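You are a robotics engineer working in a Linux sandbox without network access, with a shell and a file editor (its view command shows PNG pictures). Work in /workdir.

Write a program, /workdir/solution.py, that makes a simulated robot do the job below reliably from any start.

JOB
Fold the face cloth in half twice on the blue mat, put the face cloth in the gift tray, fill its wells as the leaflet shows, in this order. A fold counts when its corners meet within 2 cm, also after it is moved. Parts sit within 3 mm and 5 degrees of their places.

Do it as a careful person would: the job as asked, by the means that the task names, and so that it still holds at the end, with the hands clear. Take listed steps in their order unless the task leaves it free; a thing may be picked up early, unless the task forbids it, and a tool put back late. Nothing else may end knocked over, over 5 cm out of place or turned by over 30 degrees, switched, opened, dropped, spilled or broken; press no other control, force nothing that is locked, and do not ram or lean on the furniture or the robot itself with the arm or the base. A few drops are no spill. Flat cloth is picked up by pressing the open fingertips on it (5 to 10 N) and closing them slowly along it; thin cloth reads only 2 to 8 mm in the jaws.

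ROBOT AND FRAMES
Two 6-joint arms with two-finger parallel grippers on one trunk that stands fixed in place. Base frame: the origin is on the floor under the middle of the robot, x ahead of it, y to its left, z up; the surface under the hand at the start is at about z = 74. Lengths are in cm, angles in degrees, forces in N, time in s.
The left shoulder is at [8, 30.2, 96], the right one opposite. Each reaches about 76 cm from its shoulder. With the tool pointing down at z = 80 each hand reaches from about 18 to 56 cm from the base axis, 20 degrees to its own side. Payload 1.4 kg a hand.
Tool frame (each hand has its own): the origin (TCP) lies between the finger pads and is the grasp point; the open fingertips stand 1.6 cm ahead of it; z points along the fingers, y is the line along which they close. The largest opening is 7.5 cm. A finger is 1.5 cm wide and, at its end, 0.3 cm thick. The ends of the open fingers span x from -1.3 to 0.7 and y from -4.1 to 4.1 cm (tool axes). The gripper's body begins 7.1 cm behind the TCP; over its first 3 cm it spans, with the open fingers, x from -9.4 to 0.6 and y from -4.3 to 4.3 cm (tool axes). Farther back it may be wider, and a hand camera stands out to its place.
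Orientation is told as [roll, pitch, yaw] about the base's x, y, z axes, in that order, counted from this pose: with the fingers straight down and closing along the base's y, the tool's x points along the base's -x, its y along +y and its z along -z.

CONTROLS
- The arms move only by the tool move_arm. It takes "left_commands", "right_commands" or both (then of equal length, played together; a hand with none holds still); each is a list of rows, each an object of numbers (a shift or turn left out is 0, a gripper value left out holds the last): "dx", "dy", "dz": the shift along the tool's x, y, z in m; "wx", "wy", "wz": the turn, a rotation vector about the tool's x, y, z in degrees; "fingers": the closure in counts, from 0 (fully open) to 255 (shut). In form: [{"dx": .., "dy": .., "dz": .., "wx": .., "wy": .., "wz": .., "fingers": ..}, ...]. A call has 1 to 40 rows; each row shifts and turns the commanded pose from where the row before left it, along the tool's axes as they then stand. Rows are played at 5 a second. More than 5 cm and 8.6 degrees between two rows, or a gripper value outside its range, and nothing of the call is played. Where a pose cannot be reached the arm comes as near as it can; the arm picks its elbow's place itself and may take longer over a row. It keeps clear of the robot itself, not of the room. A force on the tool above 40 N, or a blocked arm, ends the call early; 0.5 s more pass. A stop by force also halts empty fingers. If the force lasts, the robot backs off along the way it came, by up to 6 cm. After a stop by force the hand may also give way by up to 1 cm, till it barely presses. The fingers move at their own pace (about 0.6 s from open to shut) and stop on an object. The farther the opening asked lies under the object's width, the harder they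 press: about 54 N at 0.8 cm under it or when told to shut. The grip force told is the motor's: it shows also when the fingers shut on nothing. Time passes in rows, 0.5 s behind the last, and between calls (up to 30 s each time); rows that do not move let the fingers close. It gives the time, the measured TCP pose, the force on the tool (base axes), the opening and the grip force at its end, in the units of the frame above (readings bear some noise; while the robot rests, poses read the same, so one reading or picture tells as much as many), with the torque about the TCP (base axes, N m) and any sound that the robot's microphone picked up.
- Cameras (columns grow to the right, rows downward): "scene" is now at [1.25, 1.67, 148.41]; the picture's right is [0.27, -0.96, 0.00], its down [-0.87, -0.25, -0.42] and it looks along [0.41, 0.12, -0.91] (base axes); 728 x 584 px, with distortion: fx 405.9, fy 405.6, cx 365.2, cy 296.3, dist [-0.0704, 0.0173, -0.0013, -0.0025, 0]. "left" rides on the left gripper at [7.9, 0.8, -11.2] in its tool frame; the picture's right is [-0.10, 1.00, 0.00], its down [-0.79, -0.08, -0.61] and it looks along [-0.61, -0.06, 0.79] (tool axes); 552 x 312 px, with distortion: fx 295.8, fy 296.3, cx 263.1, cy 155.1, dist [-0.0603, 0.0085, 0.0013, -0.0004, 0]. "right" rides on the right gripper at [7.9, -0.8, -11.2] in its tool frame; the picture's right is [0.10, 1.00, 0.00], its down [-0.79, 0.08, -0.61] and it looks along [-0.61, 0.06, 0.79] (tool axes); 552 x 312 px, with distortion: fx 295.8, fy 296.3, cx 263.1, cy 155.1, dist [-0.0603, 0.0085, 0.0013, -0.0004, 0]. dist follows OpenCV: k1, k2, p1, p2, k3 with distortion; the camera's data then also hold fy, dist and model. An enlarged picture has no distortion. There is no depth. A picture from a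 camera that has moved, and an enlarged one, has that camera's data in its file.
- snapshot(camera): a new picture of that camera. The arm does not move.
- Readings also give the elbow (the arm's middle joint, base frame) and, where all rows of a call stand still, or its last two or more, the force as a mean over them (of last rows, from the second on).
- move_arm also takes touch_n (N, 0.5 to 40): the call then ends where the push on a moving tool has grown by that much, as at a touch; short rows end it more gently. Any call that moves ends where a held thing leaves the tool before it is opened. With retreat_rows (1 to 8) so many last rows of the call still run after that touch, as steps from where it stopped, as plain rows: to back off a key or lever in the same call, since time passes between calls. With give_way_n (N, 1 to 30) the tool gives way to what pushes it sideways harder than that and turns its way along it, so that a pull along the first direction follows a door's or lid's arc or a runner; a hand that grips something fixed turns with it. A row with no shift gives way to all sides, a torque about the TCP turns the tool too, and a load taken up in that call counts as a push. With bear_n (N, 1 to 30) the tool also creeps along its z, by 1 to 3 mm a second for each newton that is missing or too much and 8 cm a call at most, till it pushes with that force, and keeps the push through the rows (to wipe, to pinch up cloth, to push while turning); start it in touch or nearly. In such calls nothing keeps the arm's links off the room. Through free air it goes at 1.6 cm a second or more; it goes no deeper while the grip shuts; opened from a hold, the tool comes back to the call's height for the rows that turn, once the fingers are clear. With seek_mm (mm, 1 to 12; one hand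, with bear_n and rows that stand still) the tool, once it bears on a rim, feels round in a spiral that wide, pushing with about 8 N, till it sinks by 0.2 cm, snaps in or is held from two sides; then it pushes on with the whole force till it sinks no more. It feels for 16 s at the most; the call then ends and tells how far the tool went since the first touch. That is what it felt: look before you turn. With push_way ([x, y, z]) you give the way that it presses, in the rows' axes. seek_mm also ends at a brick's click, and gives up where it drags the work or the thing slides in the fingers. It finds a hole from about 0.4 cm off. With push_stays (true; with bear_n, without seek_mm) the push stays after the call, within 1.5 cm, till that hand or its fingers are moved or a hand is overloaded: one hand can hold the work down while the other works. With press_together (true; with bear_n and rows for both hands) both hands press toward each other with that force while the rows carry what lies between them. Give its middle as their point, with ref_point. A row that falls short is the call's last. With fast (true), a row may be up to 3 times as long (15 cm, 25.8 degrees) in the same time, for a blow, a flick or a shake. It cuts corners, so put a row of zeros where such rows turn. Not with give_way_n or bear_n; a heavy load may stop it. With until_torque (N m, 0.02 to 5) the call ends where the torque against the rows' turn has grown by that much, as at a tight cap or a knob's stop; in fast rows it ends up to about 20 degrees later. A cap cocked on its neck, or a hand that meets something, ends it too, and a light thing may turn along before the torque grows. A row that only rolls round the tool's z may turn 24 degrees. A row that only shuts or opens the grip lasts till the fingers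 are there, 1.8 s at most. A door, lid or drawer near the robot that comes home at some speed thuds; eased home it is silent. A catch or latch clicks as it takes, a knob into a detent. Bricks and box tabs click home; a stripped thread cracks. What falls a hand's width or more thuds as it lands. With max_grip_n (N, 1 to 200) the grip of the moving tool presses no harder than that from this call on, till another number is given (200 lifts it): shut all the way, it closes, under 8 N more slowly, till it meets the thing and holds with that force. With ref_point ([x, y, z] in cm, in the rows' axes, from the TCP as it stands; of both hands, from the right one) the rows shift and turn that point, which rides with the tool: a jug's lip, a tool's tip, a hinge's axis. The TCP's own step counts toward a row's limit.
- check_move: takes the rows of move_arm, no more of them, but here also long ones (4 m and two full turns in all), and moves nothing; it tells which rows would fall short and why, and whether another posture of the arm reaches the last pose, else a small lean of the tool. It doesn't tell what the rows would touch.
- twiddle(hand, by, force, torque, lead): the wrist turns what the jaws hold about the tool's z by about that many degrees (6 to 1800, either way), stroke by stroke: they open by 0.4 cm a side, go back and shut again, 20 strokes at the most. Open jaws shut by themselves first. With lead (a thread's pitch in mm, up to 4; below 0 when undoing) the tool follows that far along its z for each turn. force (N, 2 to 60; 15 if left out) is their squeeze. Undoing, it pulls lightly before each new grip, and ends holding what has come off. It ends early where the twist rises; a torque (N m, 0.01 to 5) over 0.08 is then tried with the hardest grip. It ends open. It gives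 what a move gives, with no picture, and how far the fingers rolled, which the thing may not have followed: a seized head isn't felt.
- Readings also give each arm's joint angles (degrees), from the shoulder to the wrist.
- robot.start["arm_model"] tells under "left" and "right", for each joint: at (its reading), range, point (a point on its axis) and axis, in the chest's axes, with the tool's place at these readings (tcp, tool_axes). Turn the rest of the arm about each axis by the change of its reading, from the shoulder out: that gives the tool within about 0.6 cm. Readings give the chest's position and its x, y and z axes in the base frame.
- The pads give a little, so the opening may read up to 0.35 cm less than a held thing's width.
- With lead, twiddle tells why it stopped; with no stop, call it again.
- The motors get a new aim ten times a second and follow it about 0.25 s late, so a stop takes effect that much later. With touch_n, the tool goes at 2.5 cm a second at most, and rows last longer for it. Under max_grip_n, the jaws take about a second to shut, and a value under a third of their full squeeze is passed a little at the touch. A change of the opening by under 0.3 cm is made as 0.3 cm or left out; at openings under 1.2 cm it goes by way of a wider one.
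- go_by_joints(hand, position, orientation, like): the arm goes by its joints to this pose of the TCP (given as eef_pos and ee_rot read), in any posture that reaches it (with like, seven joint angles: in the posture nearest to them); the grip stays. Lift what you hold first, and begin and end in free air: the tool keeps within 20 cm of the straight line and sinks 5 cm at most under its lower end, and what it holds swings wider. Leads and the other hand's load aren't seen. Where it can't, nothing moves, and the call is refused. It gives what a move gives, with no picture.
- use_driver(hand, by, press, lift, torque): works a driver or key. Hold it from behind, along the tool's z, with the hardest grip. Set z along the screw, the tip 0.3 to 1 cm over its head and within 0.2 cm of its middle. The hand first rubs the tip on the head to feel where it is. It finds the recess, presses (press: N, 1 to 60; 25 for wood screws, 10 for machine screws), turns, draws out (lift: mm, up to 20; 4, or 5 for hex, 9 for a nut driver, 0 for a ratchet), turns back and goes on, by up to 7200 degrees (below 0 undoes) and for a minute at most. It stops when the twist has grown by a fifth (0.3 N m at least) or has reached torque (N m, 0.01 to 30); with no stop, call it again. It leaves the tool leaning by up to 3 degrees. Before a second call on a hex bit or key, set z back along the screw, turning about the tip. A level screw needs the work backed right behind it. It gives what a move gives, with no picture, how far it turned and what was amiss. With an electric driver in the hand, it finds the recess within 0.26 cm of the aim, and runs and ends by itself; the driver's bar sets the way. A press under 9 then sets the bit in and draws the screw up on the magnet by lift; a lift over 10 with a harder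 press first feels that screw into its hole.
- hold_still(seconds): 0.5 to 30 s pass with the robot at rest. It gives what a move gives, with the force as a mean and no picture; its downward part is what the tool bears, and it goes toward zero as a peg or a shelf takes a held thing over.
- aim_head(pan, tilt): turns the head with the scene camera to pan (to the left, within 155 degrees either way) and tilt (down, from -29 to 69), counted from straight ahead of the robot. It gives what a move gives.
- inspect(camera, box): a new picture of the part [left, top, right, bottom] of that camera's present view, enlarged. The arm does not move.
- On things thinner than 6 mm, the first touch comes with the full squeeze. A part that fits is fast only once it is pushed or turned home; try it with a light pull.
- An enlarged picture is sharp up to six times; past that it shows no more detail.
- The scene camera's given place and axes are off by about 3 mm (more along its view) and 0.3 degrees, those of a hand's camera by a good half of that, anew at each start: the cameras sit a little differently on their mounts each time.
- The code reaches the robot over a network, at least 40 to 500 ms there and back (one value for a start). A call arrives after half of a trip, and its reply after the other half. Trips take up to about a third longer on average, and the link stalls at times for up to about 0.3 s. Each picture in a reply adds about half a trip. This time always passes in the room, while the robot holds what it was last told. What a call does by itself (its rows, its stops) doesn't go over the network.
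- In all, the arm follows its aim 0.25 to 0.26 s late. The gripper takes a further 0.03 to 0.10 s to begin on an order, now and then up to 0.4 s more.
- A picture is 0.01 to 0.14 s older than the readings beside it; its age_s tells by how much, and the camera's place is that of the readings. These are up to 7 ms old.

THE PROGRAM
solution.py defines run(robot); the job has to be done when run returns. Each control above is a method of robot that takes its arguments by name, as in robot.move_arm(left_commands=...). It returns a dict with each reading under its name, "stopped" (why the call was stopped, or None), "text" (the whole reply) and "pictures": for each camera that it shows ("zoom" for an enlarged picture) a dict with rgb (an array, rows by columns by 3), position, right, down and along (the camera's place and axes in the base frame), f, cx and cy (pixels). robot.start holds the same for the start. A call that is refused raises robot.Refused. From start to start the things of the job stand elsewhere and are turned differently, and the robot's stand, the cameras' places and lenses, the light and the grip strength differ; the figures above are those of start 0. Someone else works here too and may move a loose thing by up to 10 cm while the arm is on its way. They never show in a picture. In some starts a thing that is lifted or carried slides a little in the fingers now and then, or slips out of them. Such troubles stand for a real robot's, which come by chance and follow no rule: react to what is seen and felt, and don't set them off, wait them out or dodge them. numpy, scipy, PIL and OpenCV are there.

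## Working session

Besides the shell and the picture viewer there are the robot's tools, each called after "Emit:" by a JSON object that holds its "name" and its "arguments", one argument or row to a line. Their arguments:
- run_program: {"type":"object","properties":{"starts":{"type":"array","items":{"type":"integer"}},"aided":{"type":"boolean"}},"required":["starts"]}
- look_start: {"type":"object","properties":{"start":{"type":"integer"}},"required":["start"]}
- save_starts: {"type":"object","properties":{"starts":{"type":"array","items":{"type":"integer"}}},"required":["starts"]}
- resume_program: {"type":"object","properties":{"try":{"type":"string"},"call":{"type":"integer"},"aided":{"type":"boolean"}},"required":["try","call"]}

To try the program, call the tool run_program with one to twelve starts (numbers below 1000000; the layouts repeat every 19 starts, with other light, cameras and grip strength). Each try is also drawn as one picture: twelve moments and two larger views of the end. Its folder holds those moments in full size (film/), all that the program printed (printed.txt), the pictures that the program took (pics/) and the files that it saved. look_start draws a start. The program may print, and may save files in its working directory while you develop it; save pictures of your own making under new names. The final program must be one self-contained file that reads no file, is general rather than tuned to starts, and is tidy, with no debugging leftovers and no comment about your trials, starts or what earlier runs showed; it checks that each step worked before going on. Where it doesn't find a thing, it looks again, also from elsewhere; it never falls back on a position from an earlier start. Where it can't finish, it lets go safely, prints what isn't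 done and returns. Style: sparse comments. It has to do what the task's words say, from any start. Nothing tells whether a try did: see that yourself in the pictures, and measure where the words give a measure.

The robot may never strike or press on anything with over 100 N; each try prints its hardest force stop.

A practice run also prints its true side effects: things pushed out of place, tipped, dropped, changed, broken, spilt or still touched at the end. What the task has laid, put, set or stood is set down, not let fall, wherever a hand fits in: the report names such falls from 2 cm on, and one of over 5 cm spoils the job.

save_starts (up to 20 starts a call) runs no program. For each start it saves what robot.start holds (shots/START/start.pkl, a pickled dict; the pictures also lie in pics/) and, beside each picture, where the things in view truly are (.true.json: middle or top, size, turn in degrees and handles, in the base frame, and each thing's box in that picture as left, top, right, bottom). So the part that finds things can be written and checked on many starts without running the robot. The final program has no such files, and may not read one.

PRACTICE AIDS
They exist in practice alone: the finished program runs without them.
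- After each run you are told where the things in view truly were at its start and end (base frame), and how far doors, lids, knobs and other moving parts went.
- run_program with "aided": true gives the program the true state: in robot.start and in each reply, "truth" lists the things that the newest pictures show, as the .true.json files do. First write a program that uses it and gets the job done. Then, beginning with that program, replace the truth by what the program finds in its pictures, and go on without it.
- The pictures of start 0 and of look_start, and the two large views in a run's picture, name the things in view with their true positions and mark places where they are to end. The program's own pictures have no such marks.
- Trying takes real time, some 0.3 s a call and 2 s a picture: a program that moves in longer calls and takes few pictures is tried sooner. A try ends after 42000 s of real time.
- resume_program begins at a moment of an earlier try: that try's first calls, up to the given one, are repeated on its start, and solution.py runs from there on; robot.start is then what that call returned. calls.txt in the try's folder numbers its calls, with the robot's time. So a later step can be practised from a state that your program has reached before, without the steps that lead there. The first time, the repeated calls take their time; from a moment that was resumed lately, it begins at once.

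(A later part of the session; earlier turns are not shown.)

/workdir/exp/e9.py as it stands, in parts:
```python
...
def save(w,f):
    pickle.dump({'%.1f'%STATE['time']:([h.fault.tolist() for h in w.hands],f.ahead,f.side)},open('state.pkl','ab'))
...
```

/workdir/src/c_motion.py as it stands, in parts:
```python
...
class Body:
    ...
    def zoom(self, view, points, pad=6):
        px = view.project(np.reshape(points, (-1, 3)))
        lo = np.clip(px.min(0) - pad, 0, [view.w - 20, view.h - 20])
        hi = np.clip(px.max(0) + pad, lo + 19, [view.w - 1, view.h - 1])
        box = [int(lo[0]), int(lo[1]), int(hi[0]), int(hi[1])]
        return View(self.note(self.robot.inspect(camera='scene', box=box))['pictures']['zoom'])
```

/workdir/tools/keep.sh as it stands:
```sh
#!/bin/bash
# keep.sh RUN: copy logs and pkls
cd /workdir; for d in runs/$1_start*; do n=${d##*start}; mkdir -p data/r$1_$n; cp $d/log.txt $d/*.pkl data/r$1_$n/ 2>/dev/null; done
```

```bash
cd /workdir; tools/keep.sh 035; python3 tools/t76.py 035; python3 tools/t78.py 035; python3 tools/t83.py 035; grep "PRINT Try" data/r035_*/log.txt | cut -c1-150
```

```text
035_209 one [ 0.8  1.4 -0.1  1.3] mat [0.6 1.3 0.  1.1 0.2 0.1] 1.4 d [-0.2 -0.5 -0.9 -1.4 -0.8 -1.6] 2.6
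035_210 one [ 0.76  0.85 -0.44  0.93] mat [ 0.5  0.8 -0.4  1.8 -0.1  0.8] 1.9 d [-0.3 -0.2 -0.7 -0.9 -0.6 -1.1] 1.4
035_211 one [ 0.66  1.03 -0.15  1.19] mat [ 0.6  1.  -0.1  0.8  0.2  0.2] 1.2 d [-0.3 -0.5 -0.3 -0.7 -0.4 -0.9] 1.3
035_213 one [ 0.35  0.53 -0.08  0.9 ] mat [ 0.1  0.5 -0.7  0.4 -0.5 -0.4] 1.1 d [ 0.1 -0.4 -0.2 -0.8 -0.3 -1.1] 1.9
035_215 one [-0.   0.7 -0.2  0.6] mat [-0.4  0.7 -0.8  1.  -0.6 -0.3] 1.3 d [ 0.  -0.4  0.2 -0.4  0.  -0.6] 1.5
035_217 one [ 0.72  0.88 -0.38  0.71] mat [0.3 0.9 0.4 1.6 1.  0.4] 1.6 d [-0.  -0.2 -0.  -0.7 -0.3 -0.9] 1.4
035_219 one [0.78 0.92 0.08 1.  ] mat [ 0.5  0.9 -0.   0.8 -0.4 -0.3] 1.5 d [-0.4 -0.5 -0.7 -0.9 -0.1 -0.4] 1.2
035_220 one [ 0.33  0.63 -0.05  0.51] mat [-0.   0.7 -2.6  0.6 -3.2 -2.9] 4.8 d [ 0.1 -0.8 -0.  -1.6  0.9 -1.7] 5.1
035_222 one [ 0.35  0.24 -0.06  0.82] mat [ 0.2  0.3 -0.4 -0.  -0.1 -1.1] 1.4 d [-0.1 -0.4  0.1 -0.4  0.  -0.5] 1.6
035_223 one [ 0.7   1.2  -0.4   1.28] mat [ 0.4  1.2 -0.1  0.9  0.5  0.2] 1.2 d [ 0.2 -0.1 -0.1 -0.3 -0.1 -0.4] 1.3
035_225 one [-0.32  0.59 -0.12  0.6 ] mat [-0.8  0.6 -0.3  0.8 -0.4 -0.6] 1.4 d [ 0.6  0.   0.2  0.   0.6 -0.2] 1.6
035_227 one [ 0.26  0.66 -0.1   0.44] mat [-0.4  0.6 -0.   1.6 -0.8 -0.2] 1.9 d [ 0.4 -0.4  0.2 -0.5  0.5 -0.9] 2.3
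mat [ 0.12  0.79 -0.42  0.95 -0.34 -0.35] [0.43 0.27 0.74 0.5  0.98 0.9 ]
d [ 0.03 -0.36 -0.19 -0.7  -0.06 -0.86] [0.27 0.22 0.36 0.43 0.48 0.45]
now (np.float64(0.48409166855282826), np.float64(0.3958333333333333), np.float64(1.874683266812645))
static lead, moving lead, aside, end shift, end run [-0.27 -0.12  0.22  0.19  0.6 ] (np.float64(0.3926174446185278), np.float64(0.2916666666666667), np.float64(1.7331924226439526))
035_209  1 l lean   0 n 1 sight  0.77 depth 3.8 flap 4.2 drag  0.0 o0.63 onto  0.07 hand -3.0 z4.6 held  0.8 -3.1 open  2.1  0.9 land 2.8 1.8 err -0.0 sum 2.3 t77.0
035_210  1 l lean   0 n 1 sight  0.28 depth 4.7 flap 5.1 drag -0.1 o0.71 onto  0.23 hand -2.3 z4.6 held  1.1 -3.1 open  2.3  0.7 land 3.3 2.3 err  0.9 sum 1.8 t77.2
035_211  1 l lean   0 n 1 sight  0.52 depth 4.0 flap 4.4 drag -0.2 o0.74 onto  0.12 hand -2.9 z4.6 held  1.1 -2.3 open  2.1  1.0 land 2.7 2.1 err -0.0 sum 1.6 t77.0
035_213  1 l lean  15 n 1 sight  0.85 depth 3.9 flap 4.1 drag  0.0 o0.66 onto -0.01 hand -2.6 z4.6 held  1.2 -3.4 open  2.1  0.8 land 2.5 1.7 err -0.2 sum 1.3 t77.0
035_215  1 l lean   0 n 1 sight  0.49 depth 4.6 flap 4.9 drag  0.0 o0.65 onto  0.16 hand -2.3 z4.6 held  0.5 -3.4 open  2.1  0.7 land 2.6 1.3 err  0.0 sum 2.0 t77.1
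035_217  1 l lean   0 n 1 sight  0.80 depth 3.8 flap 4.4 drag -0.0 o0.64 onto -0.09 hand -2.9 z4.8 held  1.1 -2.9 open  2.9  1.3 land 3.6 2.4 err  0.6 sum 2.1 t77.0
035_219  1 l lean   0 n 1 sight  0.66 depth 3.0 flap 3.4 drag -0.3 o0.71 onto  0.01 hand -3.8 z4.5 held  1.9 -2.3 open  3.3  2.4 land 3.7 2.6 err -0.2 sum 2.0 t77.2
035_220  1 l lean  30 n 3 sight  0.09 depth 1.4 flap 3.8 drag  0.0 o0.78 onto  0.28 hand -4.1 z4.4 held  1.1  0.8 open  3.7  0.7 land 4.1 0.5 err -1.5 sum 4.4 t78.2
035_222  1 l lean   0 n 1 sight  0.67 depth 3.5 flap 3.6 drag -0.1 o0.68 onto -0.14 hand -3.7 z4.6 held  1.7 -0.5 open  2.6  1.7 land 3.4 2.3 err -0.7 sum 1.4 t77.0
035_223  1 l lean   0 n 1 sight  0.49 depth 4.0 flap 4.6 drag -0.1 o0.70 onto  0.11 hand -2.6 z4.6 held  0.9 -2.7 open  1.7  0.7 land 2.4 1.7 err -0.1 sum 1.9 t77.1
035_225  1 l lean   0 n 1 sight  0.42 depth 3.5 flap 3.8 drag  0.0 o0.76 onto -0.08 hand -3.4 z4.7 held  1.8 -2.5 open  2.9  1.3 land 3.7 2.3 err -0.2 sum 2.0 t77.4
035_227  1 l lean   0 n 2 sight -0.50 depth 3.7 flap 4.2 drag  0.0 o0.67 onto -0.10 hand -3.6 z4.5 held -2.0 -3.3 open  3.4  2.2 land 4.6 2.9 err  0.4 sum 2.3 t77.4
035_209    5 r hand [-0.9 -3.8  3.8] before [-1.5 -5.7] after [-7.9 -7.3 -6.9 -8.2] [-4.2 -5.7 -6.5 -5.4]  t78.2
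035_210    3 r hand [-1.  -3.7  3.9] before [-1.9 -5.2] after [-8.1 -7.4 -7.2 -8.4] [-4.3 -4.6 -5.2 -5.6]  t77.8
035_211    6 l hand [-1.  -2.4  3.9] before [-0.9 -5.7] after [-7.1 -7.  -6.8 -7.4] [-4.8 -5.5 -6.1 -5.6]  t78.3
035_213    8 r hand [-1.  -3.1  3.9] before [-1.8 -5.5] after [-7.3 -6.5 -6.3 -7.5] [-5.1 -6.6 -6.8 -6.3]  t77.7
035_215  -12 r hand [-1.1 -3.6  3.8] before [-1.8 -4.7] after [-7.2 -6.6 -7.  -7.2] [-4.8 -5.7 -6.  -6.4]  t78.0
035_217    1 r hand [-1.1 -3.7  3.9] before [-1.  -5.7] after [-7.  -7.7 -7.4 -7.3] [-5.4 -5.9 -6.6 -6.8]  t77.4
035_219 -107 l hand [-1.2 -3.2  4. ] before [-1.7 -5.3] after [-6.1 -5.6 -5.5 -6.3] [-6.2 -6.9 -7.2 -6.8]  t77.6
035_220   -3 r hand [-1.5 -4.2  3.8] before [-1.7 -6.9] after [-8.6 -6.1 -6.  -8.8] [-3.  -7.4 -7.3 -6.6]  t78.1
035_222   -2 r hand [-1.1 -2.7  3.9] before [-2.  -5.6] after [-6.9 -6.9 -6.8 -7.2] [-5.4 -7.  -6.9 -6.6]  t78.1
035_223    0 r hand [-1.1 -3.3  3.9] before [-2.  -5.3] after [-7.2 -7.6 -7.  -7.8] [-5.2 -5.4 -6.5 -6. ]  t77.6
035_225    4 r hand [-1.1 -3.5  3.8] before [-2.5 -5.9] after [-7.9 -8.2 -8.5 -8.4] [-5.1 -5.9 -6.4 -6.7]  t77.5
035_227  -13 r hand [-0.8 -3.6  3.9] before [-1.5 -5.7] after [-8.  -7.7 -7.6 -7.4] [-4.6 -5.7 -5.9 -6.8]  t77.8
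```

```bash
cd /workdir && for n in 209 223 213; do python3 tools/t71.py data/r035_$n | cut -c1-150 | grep -v "^ 1r.*o7"; done
```

```text
# data/r035_209 side 1 [1 2 3 0]
22r r (3.0 -1.8 6.2) o7.50 1(0.0 0.0 0.3) 2(0.6 1.3 0.9) 3(0.0 1.1 1.5) 0(0.2 0.1 2.9) t77.0
          sighted right 0.55 [27.6 14.3 74. ] -4 lean 15
 7r r (2.5 -1.9 2.7) o7.50 1(0.1 -0.0 0.3) 2(0.6 1.4 0.9) 3(-0.1 1.1 1.5) 0(0.2 0.1 3.1) t77.1
 7r r (2.5 -1.9 2.7) o7.49 1(0.1 -0.0 0.3) 2(0.6 1.4 0.9) 3(-0.1 1.1 1.5) 0(0.2 0.1 3.1) t77.1
10r r (6.0 -2.0 2.8) o1.39 1(5.5 -0.8 0.6) 2(-0.5 1.6 2.1) 3(-1.0 1.2 2.6) 0(-0.6 0.6 3.7) t78.9
 1r r (5.9 -2.0 3.4) o1.34 1(5.5 -0.6 1.0) 2(-0.5 1.5 2.6) 3(-0.9 1.2 3.0) 0(-0.6 0.5 4.2) t79.3
11r r (11.4 -1.1 15.1) o1.32 1(11.1 -0.0 12.6) 2(-0.8 1.5 14.0) 3(-1.2 1.2 14.4) 0(-1.1 0.5 15.6) t90.8
 1r r (11.7 -1.4 16.6) o1.32 1(11.7 -0.2 14.0) 2(-0.9 1.5 15.3) 3(-1.3 1.2 15.8) 0(-1.3 0.6 17.0) t92.1
14r r (20.4 17.2 16.8) o1.32 1(20.5 18.4 14.5) 2(-0.7 1.6 15.8) 3(-1.2 1.3 16.2) 0(-1.2 0.7 17.4) t92.6
10r r (15.2 17.6 6.7) o1.32 1(15.3 18.9 4.4) 2(-0.7 1.6 5.7) 3(-1.2 1.3 6.1) 0(-1.2 0.7 7.3) t82.5
 7r r (14.5 17.5 5.4) o1.20 1(13.5 18.7 3.6) 2(0.5 1.6 5.3) 3(0.4 1.2 5.8) 0(1.1 0.6 6.7) t81.6
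 1r r (13.7 17.6 4.8) o1.18 1(12.7 18.7 3.1) 2(0.6 1.6 4.9) 3(0.4 1.2 5.3) 0(1.3 0.6 6.2) t81.1
 1r r (13.5 17.7 4.3) o1.18 1(12.5 18.8 2.6) 2(0.7 1.6 4.4) 3(0.5 1.2 4.8) 0(1.3 0.6 5.7) t80.6
 7r r (11.3 17.8 4.8) o5.39 1(7.7 20.1 0.8) 2(0.9 0.5 3.8) 3(1.9 -0.0 6.2) 0(2.1 -1.0 6.5) t80.5
 5r r (11.5 17.8 10.7) o5.39 1(7.3 20.1 0.8) 2(0.5 0.8 1.3) 3(-0.9 -0.2 1.6) 0(-0.7 -1.5 2.7) t78.2
 1r r (11.4 17.8 10.8) o3.99 1(7.3 20.1 0.8) 2(0.5 0.8 1.3) 3(-0.9 -0.2 1.6) 0(-0.7 -1.5 2.7) t78.2
 1r r (11.4 17.9 12.0) o3.99 1(7.3 20.1 0.8) 2(0.5 0.8 1.3) 3(-0.9 -0.2 1.6) 0(-0.7 -1.5 2.7) t78.2
21r r (-1.6 55.3 24.2) o3.99 1(7.3 20.1 0.8) 2(0.5 0.8 1.3) 3(-0.9 -0.2 1.6) 0(-0.7 -1.5 2.7) t78.2
# data/r035_223 side 1 [1 2 3 0]
18r r (3.4 -2.4 6.6) o7.49 1(0.0 0.0 0.3) 2(0.4 1.2 0.9) 3(-0.1 0.9 1.5) 0(0.5 0.2 2.8) t77.1
          sighted right 1.31 [27.   5.4 74. ] -13 lean 0
 7r r (1.9 -2.4 3.0) o7.49 1(-0.1 -0.1 0.3) 2(0.5 1.1 0.9) 3(-0.1 0.9 1.6) 0(0.6 0.3 2.8) t77.0
 7r r (1.9 -2.4 2.9) o7.49 1(-0.1 -0.1 0.4) 2(0.5 1.1 0.9) 3(-0.1 0.9 1.6) 0(0.6 0.3 2.8) t77.0
10r r (5.0 -1.6 3.2) o1.30 1(3.8 -0.3 1.9) 2(-0.5 1.4 2.1) 3(-0.7 1.0 2.6) 0(0.3 1.1 5.0) t79.3
 1r r (5.0 -1.7 3.8) o1.27 1(3.9 -0.3 2.4) 2(-0.5 1.3 2.6) 3(-0.8 0.9 3.1) 0(0.2 1.1 5.5) t79.8
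12r r (11.6 -1.7 15.4) o1.25 1(10.3 -0.7 13.5) 2(-0.4 1.3 13.6) 3(-0.7 1.0 14.0) 0(-0.3 1.3 16.4) t91.1
 1r r (11.8 -1.8 16.8) o1.25 1(10.8 -0.6 15.0) 2(-0.5 1.3 15.1) 3(-0.8 1.0 15.5) 0(-0.4 1.2 17.9) t92.7
15r r (13.3 23.8 16.8) o1.25 1(12.3 24.9 15.3) 2(-0.2 1.3 15.2) 3(-0.5 1.1 15.7) 0(-0.0 1.2 18.3) t93.0
10r r (8.2 24.4 6.7) o1.25 1(7.4 25.8 5.2) 2(-0.1 1.4 5.2) 3(-0.5 1.2 5.7) 0(0.0 1.3 8.2) t83.0
 7r r (7.8 24.5 5.1) o1.20 1(6.6 25.7 4.7) 2(0.1 1.4 5.0) 3(-0.0 1.2 5.5) 0(2.2 0.9 7.3) t81.3
 1r r (6.7 24.7 4.9) o1.20 1(5.5 26.0 4.6) 2(0.2 1.4 4.9) 3(0.1 1.2 5.4) 0(2.4 0.8 7.1) t81.1
 1r r (6.4 24.9 4.4) o1.17 1(5.2 26.1 4.1) 2(0.2 1.4 4.4) 3(0.1 1.2 4.9) 0(2.4 0.8 6.5) t80.5
 7r r (4.1 25.5 5.1) o5.41 1(0.4 27.9 1.0) 2(0.7 0.9 1.2) 3(1.9 0.2 5.5) 0(2.1 -0.6 6.0) t80.0
 5r r (4.3 25.3 11.1) o5.41 1(0.4 28.0 0.8) 2(0.8 1.0 1.2) 3(-0.1 0.6 1.9) 0(0.4 -0.3 2.8) t77.6
 1r r (4.4 25.3 11.2) o4.00 1(0.4 28.0 0.8) 2(0.8 1.0 1.2) 3(-0.1 0.6 1.9) 0(0.4 -0.3 2.8) t77.6
 1r r (4.3 25.2 12.0) o4.00 1(0.4 28.0 0.8) 2(0.8 1.0 1.2) 3(-0.1 0.6 1.9) 0(0.4 -0.3 2.8) t77.6
18r r (7.1 46.2 23.8) o4.00 1(0.4 28.0 0.8) 2(0.8 1.0 1.2) 3(-0.1 0.6 1.9) 0(0.4 -0.3 2.8) t77.6
# data/r035_213 side 1 [1 2 3 0]
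24r r (2.2 -3.1 6.3) o7.49 1(0.0 0.0 0.3) 2(0.1 0.5 0.9) 3(-0.7 0.4 1.4) 0(-0.5 -0.4 2.9) t77.0
          sighted right 0.31 [28.3 -1.  74. ] 2 lean 0
 7r r (2.0 -2.9 2.8) o7.49 1(0.0 0.0 0.3) 2(0.1 0.5 0.9) 3(-0.7 0.4 1.5) 0(-0.3 -0.3 2.9) t76.9
 7r r (2.0 -2.8 2.5) o7.49 1(0.0 0.0 0.3) 2(0.1 0.5 0.9) 3(-0.7 0.4 1.5) 0(-0.2 -0.3 2.9) t76.9
10r r (5.3 -2.3 2.6) o1.29 1(3.3 -1.2 0.6) 2(0.2 1.6 1.8) 3(-0.1 1.3 2.9) 0(0.1 0.9 3.9) t78.5
 1r r (5.4 -2.4 3.4) o1.22 1(3.4 -1.2 1.3) 2(0.3 1.5 2.4) 3(-0.1 1.3 3.5) 0(0.1 0.8 4.6) t79.2
11r r (10.8 -2.6 15.6) o1.19 1(9.1 -1.6 12.9) 2(-0.0 1.7 14.1) 3(-0.5 1.5 15.3) 0(-0.7 0.7 16.5) t91.2
 1r r (10.9 -2.6 16.6) o1.19 1(9.4 -1.4 14.0) 2(-0.1 1.6 15.1) 3(-0.7 1.3 16.3) 0(-0.8 0.6 17.5) t92.2
14r r (4.3 17.8 16.6) o1.19 1(3.1 19.0 14.2) 2(-0.0 1.6 15.3) 3(-0.5 1.5 16.5) 0(-0.7 0.8 17.8) t92.5
10r r (-0.9 18.2 6.4) o1.19 1(-2.0 19.5 4.1) 2(-0.0 1.6 5.2) 3(-0.5 1.5 6.4) 0(-0.7 0.7 7.6) t82.4
 7r r (-1.3 18.3 4.9) o1.12 1(-2.6 19.9 4.8) 2(0.4 1.2 4.9) 3(0.5 0.8 6.1) 0(1.3 0.1 7.0) t81.1
 1r r (-2.4 18.3 4.9) o1.12 1(-3.9 19.9 4.8) 2(0.5 1.3 5.0) 3(0.7 1.0 6.1) 0(1.5 0.1 7.0) t81.1
 1r r (-2.6 18.2 4.4) o1.12 1(-4.0 20.0 4.3) 2(0.4 1.3 4.5) 3(0.6 0.9 5.6) 0(1.4 0.1 6.5) t80.6
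 7r r (-4.9 18.4 5.0) o5.41 1(-7.9 21.9 1.0) 2(0.2 0.0 1.5) 3(1.1 -0.3 5.8) 0(1.5 -1.2 6.0) t80.0
 5r r (-4.7 18.3 11.1) o5.38 1(-7.9 22.0 0.8) 2(0.2 0.1 1.4) 3(-1.0 -0.3 1.7) 0(-0.9 -1.5 2.6) t77.7
 1r r (-4.7 18.3 11.1) o3.99 1(-7.9 22.0 0.8) 2(0.2 0.1 1.4) 3(-1.0 -0.3 1.7) 0(-0.9 -1.5 2.6) t77.7
 1r r (-4.7 18.3 12.0) o3.99 1(-7.9 22.0 0.8) 2(0.2 0.1 1.4) 3(-1.0 -0.3 1.7) 0(-0.9 -1.5 2.6) t77.7
21r r (-6.8 39.2 24.1) o3.99 1(-7.9 22.0 0.8) 2(0.2 0.1 1.4) 3(-1.0 -0.3 1.7) 0(-0.9 -1.5 2.6) t77.7
```

```bash
cd /workdir && python3 tools/t67.py data/r035_220 | cut -c1-150 | grep -v "^ [17]r.*o4.9"; python3 -c "
from PIL import Image
import glob
W=Image.new('RGB',(1500,800))
for i,n in enumerate((209,213,227,223,211,220)):
    f=sorted(glob.glob('runs/035_start%d/pics/*zoom.png'%n))[-1];im=Image.open(f);im.thumbnail((500,400));W.paste(im,((i%3)*500,(i//3)*400))
W.save('/tmp/v.png')"
```

```text
# data/r035_220 side 1 [1 2 3 0]
22r l (3.8 -26.5 5.5) o4.96 1(0.0 0.0 0.7) 2(0.3 0.6 1.9) 3(0.1 -27.0 1.6) 0(0.2 -27.5 0.3) t75.9
          sighted left 0.88 [33.  25.1 74. ] -73 lean 30
10r l (4.6 -24.7 1.6) o0.85 1(0.0 0.0 0.7) 2(0.3 0.6 1.9) 3(2.5 -25.2 1.7) 0(2.2 -24.4 1.2) t76.8
 1r l (3.9 -24.9 2.6) o0.81 1(0.0 0.0 0.7) 2(0.3 0.6 1.9) 3(1.6 -25.6 2.4) 0(1.3 -24.7 2.1) t77.3
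 1r l (3.2 -25.2 1.8) o0.81 1(0.1 0.0 0.7) 2(0.4 0.7 1.9) 3(1.2 -26.0 1.8) 0(0.7 -25.1 1.7) t76.8
 2r l (3.1 -27.4 5.1) o4.92 1(0.1 0.0 0.7) 2(0.4 0.7 1.9) 3(-0.6 -26.3 1.2) 0(-0.4 -26.1 0.3) t75.9
          sighted left -0.48 [32.8 26.  74. ] -73 lean 3
10r l (5.0 -24.1 1.5) o0.52 1(0.1 0.0 0.7) 2(0.3 0.6 1.9) 3(2.7 -25.9 2.8) 0(2.8 -26.0 1.6) t76.8
 1r l (4.2 -24.3 2.6) o0.52 1(0.1 0.0 0.7) 2(0.4 0.7 1.9) 3(1.2 -25.8 3.4) 0(1.1 -25.5 2.2) t77.5
 1r l (3.2 -24.6 1.7) o0.52 1(0.2 0.1 0.7) 2(0.5 0.7 1.9) 3(0.3 -26.1 2.7) 0(0.6 -26.2 1.4) t76.8
 2r l (2.9 -27.0 5.0) o4.96 1(0.2 0.1 0.7) 2(0.5 0.7 1.9) 3(-1.8 -26.3 1.5) 0(-1.5 -25.8 0.6) t75.9
          sighted left 0.09 [32.9 25.5 74. ] -73 lean 30
10r l (4.7 -24.2 1.6) o0.89 1(0.2 0.1 0.7) 2(0.5 0.7 1.9) 3(0.6 -24.8 3.9) 0(0.4 -24.0 3.2) t78.1
 1r l (4.0 -24.4 2.6) o0.78 1(0.2 0.1 0.7) 2(0.5 0.7 1.9) 3(-0.6 -25.1 4.2) 0(-0.6 -24.5 3.3) t78.2
 3r l (3.0 -20.9 5.3) o0.81 1(0.4 0.4 0.7) 2(0.7 1.1 1.9) 3(-1.8 -21.3 7.1) 0(-2.3 -20.5 4.7) t81.1
11r l (3.0 -6.7 7.2) o0.85 1(0.4 0.5 0.7) 2(0.8 1.1 1.9) 3(-2.1 -5.6 8.7) 0(-2.4 -6.1 6.2) t82.7
 4r l (2.9 -3.7 4.6) o0.85 1(0.5 0.6 0.7) 2(0.7 1.2 1.8) 3(-2.3 -2.6 6.0) 0(-2.6 -3.1 3.8) t80.0
 1r l (3.8 -3.3 5.3) o0.85 1(0.5 0.6 0.7) 2(0.8 1.2 1.9) 3(-1.6 -2.2 6.7) 0(-1.8 -2.3 4.5) t80.7
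 1r l (3.7 -2.9 4.4) o0.85 1(0.5 0.6 0.7) 2(0.7 1.2 1.8) 3(-1.3 -1.8 6.1) 0(-1.7 -2.1 4.0) t80.1
 1r l (3.8 -2.9 4.4) o4.25 1(0.4 0.5 0.6) 2(0.5 1.2 1.4) 3(-2.5 0.8 2.3) 0(-2.3 -2.2 2.1) t79.6
11r l (3.6 4.1 10.0) o4.25 1(0.4 0.5 0.3) 2(0.3 1.3 0.9) 3(-2.3 1.2 0.5) 0(-2.8 -2.4 1.7) t78.2
36r l (-24.9 -73.2 25.0) o4.25 1(0.4 0.5 0.3) 2(0.3 1.3 0.9) 3(-2.3 1.2 0.5) 0(-2.8 -2.4 1.7) t78.2
```

View /tmp/v.png

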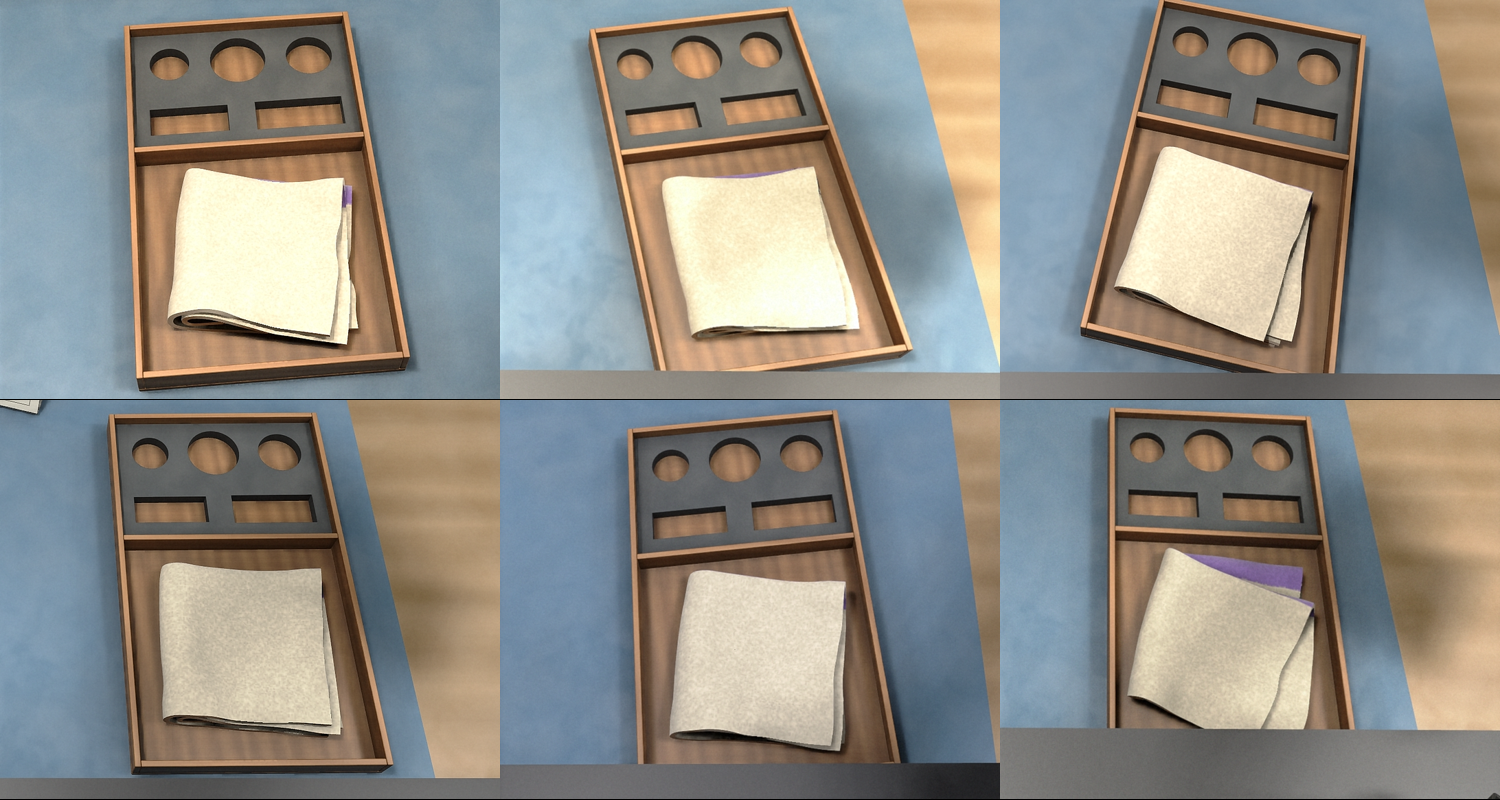

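```bash
cd /workdir; for f in exp/e{5,6,7,8,9,10,11,12,13}.py; do echo "== $f: $(grep -c . $f) $(grep -m3 -h 'VARIANT\|"""' $f | cut -c1-200 | tr '\n' ' ')"; done
```

```text
== exp/e5.py: 20 
== exp/e6.py: 29 
== exp/e7.py: 19 
== exp/e8.py: 21 
== exp/e9.py: 18 
== exp/e10.py: 20 
== exp/e11.py: 91 
== exp/e12.py: 44 
== exp/e13.py: 91 
```

```bash
cd /workdir && python3 tools/t76.py 032 033 | cut -c1-140; cat exp/e13.py | head -95
```

```text
032_152 one [ 1.16  1.14 -0.63  1.53] mat [ 0.9  1.3 -0.1  0.6  0.6 -0.1] 1.5 d [-0.7  0.1 -0.8  0.2 -1.4  0.1] 1.7
032_153 one [ 0.93  0.66 -0.48  0.62] mat [ 0.7  0.7  0.2  1.   0.4 -0.4] 1.4 d [-0.1 -0.1 -0.6 -0.6 -0.8 -0.7] 2.0
032_154 one [ 1.11  1.28 -0.08  1.2 ] mat [1.  1.3 0.2 1.3 0.4 0.2] 1.6 d [-0.3  0.1 -0.7  0.3 -0.8  1. ] 1.7
032_155 one [ 0.83  0.97 -0.77  0.92] mat [0.5 0.9 0.3 2.  0.8 0.5] 2.0 d [-1.5  0.2 -2.6 -0.2 -3.1  0.2] 2.9
032_156 one [ 0.64  0.85 -0.89  1.24] mat [ 0.2  0.9 -0.3  1.   0.6  0.3] 1.1 d [ 0.1  0.9 -0.6  0.3 -1.1  0.7] 1.8
032_157 one [ 1.18  1.14 -0.62  1.3 ] mat [ 0.9  1.1 -0.3  0.3  0.4 -0.1] 1.4 d [-0.1  0.4 -0.3  0.2 -0.8  0.4] 1.7
032_160 one [ 1.   0.9 -0.6  0.9] mat [ 0.7  0.9  0.3  1.   0.9 -0.1] 1.3 d [-0.3  0.  -1.1 -0.6 -1.5 -0.6] 1.9
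032_162 one [ 1.26  1.03 -0.44  1.13] mat [ 0.9  1.1 -0.5  0.2 -0.1 -0.3] 1.7 d [-0.7 -0.5 -0.6 -0.6 -0.9 -0.6] 1.9
032_164 one [ 1.39  1.42 -0.11  1.4 ] mat [ 1.1  1.4 -0.   2.8  0.2  1.9] 2.8 d [-1.  -0.1 -0.9 -0.  -0.9  0.2] 2.9
032_165 one [ 1.06  1.36 -0.64  1.43] mat [ 1.   1.5 -0.1  1.   0.8  0.3] 1.7 d [-0.5 -0.5 -0.9 -0.8 -1.5 -0.8] 1.9
032_167 one [ 1.01  1.09 -0.29  0.7 ] mat [ 0.7  1.  -0.4  1.  -0.2 -0.1] 1.4 d [-0.7 -0.6 -0.7 -0.9 -0.6 -1. ] 1.7
032_170 one [ 0.95  0.86 -0.48  1.17] mat [ 0.5  0.9 -0.2  1.4  0.1  0.1] 1.4 d [-0.4  1.2 -0.9  1.  -1.   1.6] 2.6
033_171 one [ 0.73  0.46 -0.45  0.93] mat [ 0.2  0.4  0.2 -0.1  0.6 -0.7] 1.2 d [-0.3 -0.2 -0.2  0.  -0.6 -0.1] 1.0
033_173 one [ 1.11  1.19 -0.59  1.06] mat [1.  1.1 0.2 1.3 0.9 0.3] 1.5 d [-0.   0.3 -0.1 -0.2 -0.7  0. ] 1.7
033_175 one [ 0.53  0.85 -0.78  0.94] mat [ 0.2  0.9 -0.3  1.2  0.6  0.3] 1.3 d [ 0.4 -0.  -0.2 -0.5 -0.8 -0.8] 1.6
033_176 one [ 0.2  1.1 -0.2  1. ] mat [ 0.   0.9  0.5  1.3  0.7 -0.1] 1.4 d [-1.7 -0.9 -2.3 -0.7 -2.5 -0.3] 1.9
033_177 one [ 0.42  0.69 -0.39  0.41] mat [ 0.   0.7 -0.4  1.3  0.3 -0.4] 1.8 d [ 0.7  0.3  0.1 -0.3 -0.6 -0.1] 1.8
033_179 one [ 0.81  0.89 -0.39  0.9 ] mat [0.5 0.9 0.3 1.5 0.7 0.3] 1.5 d [ 0.1 -0.1 -0.6 -0.8 -0.9 -0.9] 1.6
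033_181 one [1.26 1.03 0.05 0.9 ] mat [1.  1.1 0.3 1.5 0.4 0.3] 1.5 d [ 0.1  0.2  0.  -0.3 -0.2 -0.2] 1.7
033_183 one [ 0.87  1.04 -0.07  1.12] mat [ 0.8  1.1  0.6  1.5  0.6 -0. ] 1.6 d [-0.2 -0.5  0.  -0.7 -0.4 -0.5] 1.4
033_184 one [ 1.04  0.64 -0.55  0.93] mat [ 0.8  0.7 -0.1  0.7  0.5 -0.4] 1.3 d [-0.2 -0.2 -0.8 -0.6 -1.4 -0.7] 2.2
033_186 one [0.62 0.78 0.02 0.5 ] mat [ 0.3  0.7 -0.1  1.   0.2 -0.3] 1.3 d [-0.  -0.2 -0.8 -0.8 -1.1 -0.8] 2.0
033_187 one [ 1.09  1.21 -0.81  1.09] mat [1.1 1.  0.3 1.5 1.  1.1] 1.5 d [-0.9 -0.  -0.8  0.1 -1.3 -0.5] 1.7
033_189 one [ 0.7  0.5 -0.3  0.9] mat [ 0.1  0.5 -0.3  0.7  0.  -0.3] 1.0 d [ 0.2  0.1 -0.5 -0.4 -0.8 -0.5] 1.8
mat [ 0.5   0.83  0.1   1.11  0.53 -0.01] [0.39 0.23 0.3  0.46 0.27 0.47]
d [-0.34  0.01 -0.71 -0.29 -1.07 -0.2 ] [0.55 0.44 0.62 0.46 0.62 0.62]
now (np.float64(0.39993662059533697), np.float64(0.28125), np.float64(1.7842943064516277))
static lead, moving lead, aside, end shift, end run [-0.56  0.1   0.09  0.07  0.13] (np.float64(0.2986634501048987), np.float64(0.1944444444

Folder.SKEW = 0.95


def corners_now(f):
    return np.array(STATE['truth']['face cloth']['own_corners'], float)


def frame_off(w):
    return at(w.tray.pose[:2] - np.array(STATE['truth']['gift tray']['centre'][:2]), 0)


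def nudge(f, point, shift, height, floor=MAT_Z, tag=''):
    w = f.worker
    run = np.linalg.norm(shift[:2])
    holds = [Hold(hand, 1, lean, point, yaw, floor) for hand in w.hands for lean in (0, 15, 30) for yaw in f.ahead + 90 * np.arange(4)]
    hold = max(holds, key=lambda h: min(h.ease(f.room, [(0, height, 0, 0), (0, height + 4, 0, 0)])[0], 1.2) - abs(h.lean) / 60
               - np.linalg.norm(to_rotvec(h.hand.R.T @ h.pose((0, 0, 0))[1])) / 400 + 0.5 * (not w.parked(h.hand)))
    hand = hold.hand
    for other in w.hands:
        if other is not hand and not w.parked(other):
            w.park(other)
    p, R = hold.pose((0, height, 0, 0))
    before = corners_now(f)
    if hand.width:
        w.jaws([hand], 0)
    if dist(hand.p, p) > 18 or np.linalg.norm(to_rotvec(hand.R.T @ R)) > 30:
        w.travel(hand, p + UP * 4.5, R)
    else:
        w.go(hand, p + UP * 4.5, R)
    w.settle([hand], 0.2, 1)
    w.go(hand, p, R, step=1.5)
    w.settle([hand], 0.15, 1)
    down, start, fz = corners_now(f), hand.p.copy(), STATE['reply'][hand.name + '_force'][2]
    w.go(hand, p + shift, step=0.5)
    w.settle([hand], 0.15, 1)
    dragged, moved = corners_now(f), hand.p - start
    hand.resync()
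    w.go(hand, hand.p + UP * 4.5, step=1.5)
    M = np.array([way(f.ahead), way(f.ahead + 90)])[:, :2]
    show = lambda d: ' '.join('%d(%4.1f %4.1f)' % (i, *(M @ d[i, :2])) for i in (1, 2, 3, 0))
    log('NUDGE', tag, 'h%.1f F%.0f' % (start[2] - 1.6 - floor, fz), 'v(%4.1f %4.1f)' % tuple(M @ moved[:2]), show(corners_now(f) - before), '| held', show(dragged - down), '|', rel(f.ahead))


def _run(robot):
    w = Worker(robot)
    f = Folder(w)
    n = layout(robot)
    k = {0: 0, 1: 1, 3: 2, 6: 0, 7: 1, 8: 2}.get(n, 1)
    w.get_ready()
    persist(f.step, f.back_off, lambda: f.done == 1, 3)
    w.survey()
    f.quad(2, CLOTH_SIDE)
    A, L, off = way(f.ahead), way(f.ahead + 90), frame_off(w)
    goal = {-1: A * (0.6 * f.side) - L * f.side * 1.1, 1: A * (-0.6 * f.side) - L * f.side * 1.1}
    for i in range(4):
        c = corners_now(f)
        errs = {-1: goal[-1] - at(c[2] - c[1], 0), 1: goal[1] - at(c[3] - c[0], 0)}
        end = max(errs, key=lambda e: np.linalg.norm(errs[e]))
        if np.linalg.norm(errs[end]) < 0.25:
            break
        nudge(f, c[2 if end < 0 else 3] + off + 3 * A - end * 3 * L, errs[end] + 0.15 * unit(errs[end]), (0.3, 0.5, 0.7)[k], tag='one%+d' % end)
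    w.park()
    persist(f.step, f.back_off, lambda: f.done == 2, 3)
    w.survey()
    q = f.quad(4, CLOTH_SIDE / 2)
    A, O, height = way(f.ahead), -f.side * way(f.ahead + 90), (0.9, 1.4, 1.9)[k]
    base = at(q[0 if f.side > 0 else 3], MAT_Z)
    P = {'near': base + 3.5 * A - 4 * O, 'far': base + 10 * A - 4 * O, 'mid': base + 6.5 * A - 7 * O}
    for name, v in (('near', O), ('near', -O), ('near', A), ('near', -A), ('far', O), ('far', -O), ('mid', -O), ('mid', O), ('mid', -A), ('mid', A)):
        nudge(f, P[name] - 0.5 * v, 1.2 * v, height, tag=name)
    w.park()
    persist(f.step, f.back_off, lambda: f.done == 3, 3)
    A, O = way(f.ahead), -f.side * way(f.ahead + 90)
    for i in range(3):
        c = corners_now(f)
        top, low = (0, 1) if f.side > 0 else (1, 0)
        err = at(c[low] - c[top], 0) + 0.6 * A
        if np.linalg.norm(err) > 0.3:
            nudge(f, c[top] + off + 3.5 * A - 3.5 * O, err + 0.15 * unit(err), height, MAT_Z + Tray.FLOOR, 'tray')
    w.park()


def unpinch(self, hold):
    w, openings = self.worker, np.linspace(1.2, 6.6, 7)
    self.ahead = hold.inward
    self.carry([hold], self.STACK_DROP[:2])
    w.settle([hold.hand], 0.2, 1)
    self.carry([hold], [self.UNPINCH.stage(1.2, 1.1)])
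    self.slide(hold, [self.UNPINCH.stage(a, 1.1) for a in openings], openings)
    log('OPENED', rel(self.ahead))
    hold.hand.resync()
    w.go(hold.hand, hold.hand.p + way(hold.inward) * 1.0, step=0.5)
    log('DRAGGED', rel(self.ahead))
    self.carry([hold.moved(hold.edge + way(hold.inward), hold.inward, hold.edge[2])], self.STACK_DROP[-1:])
```

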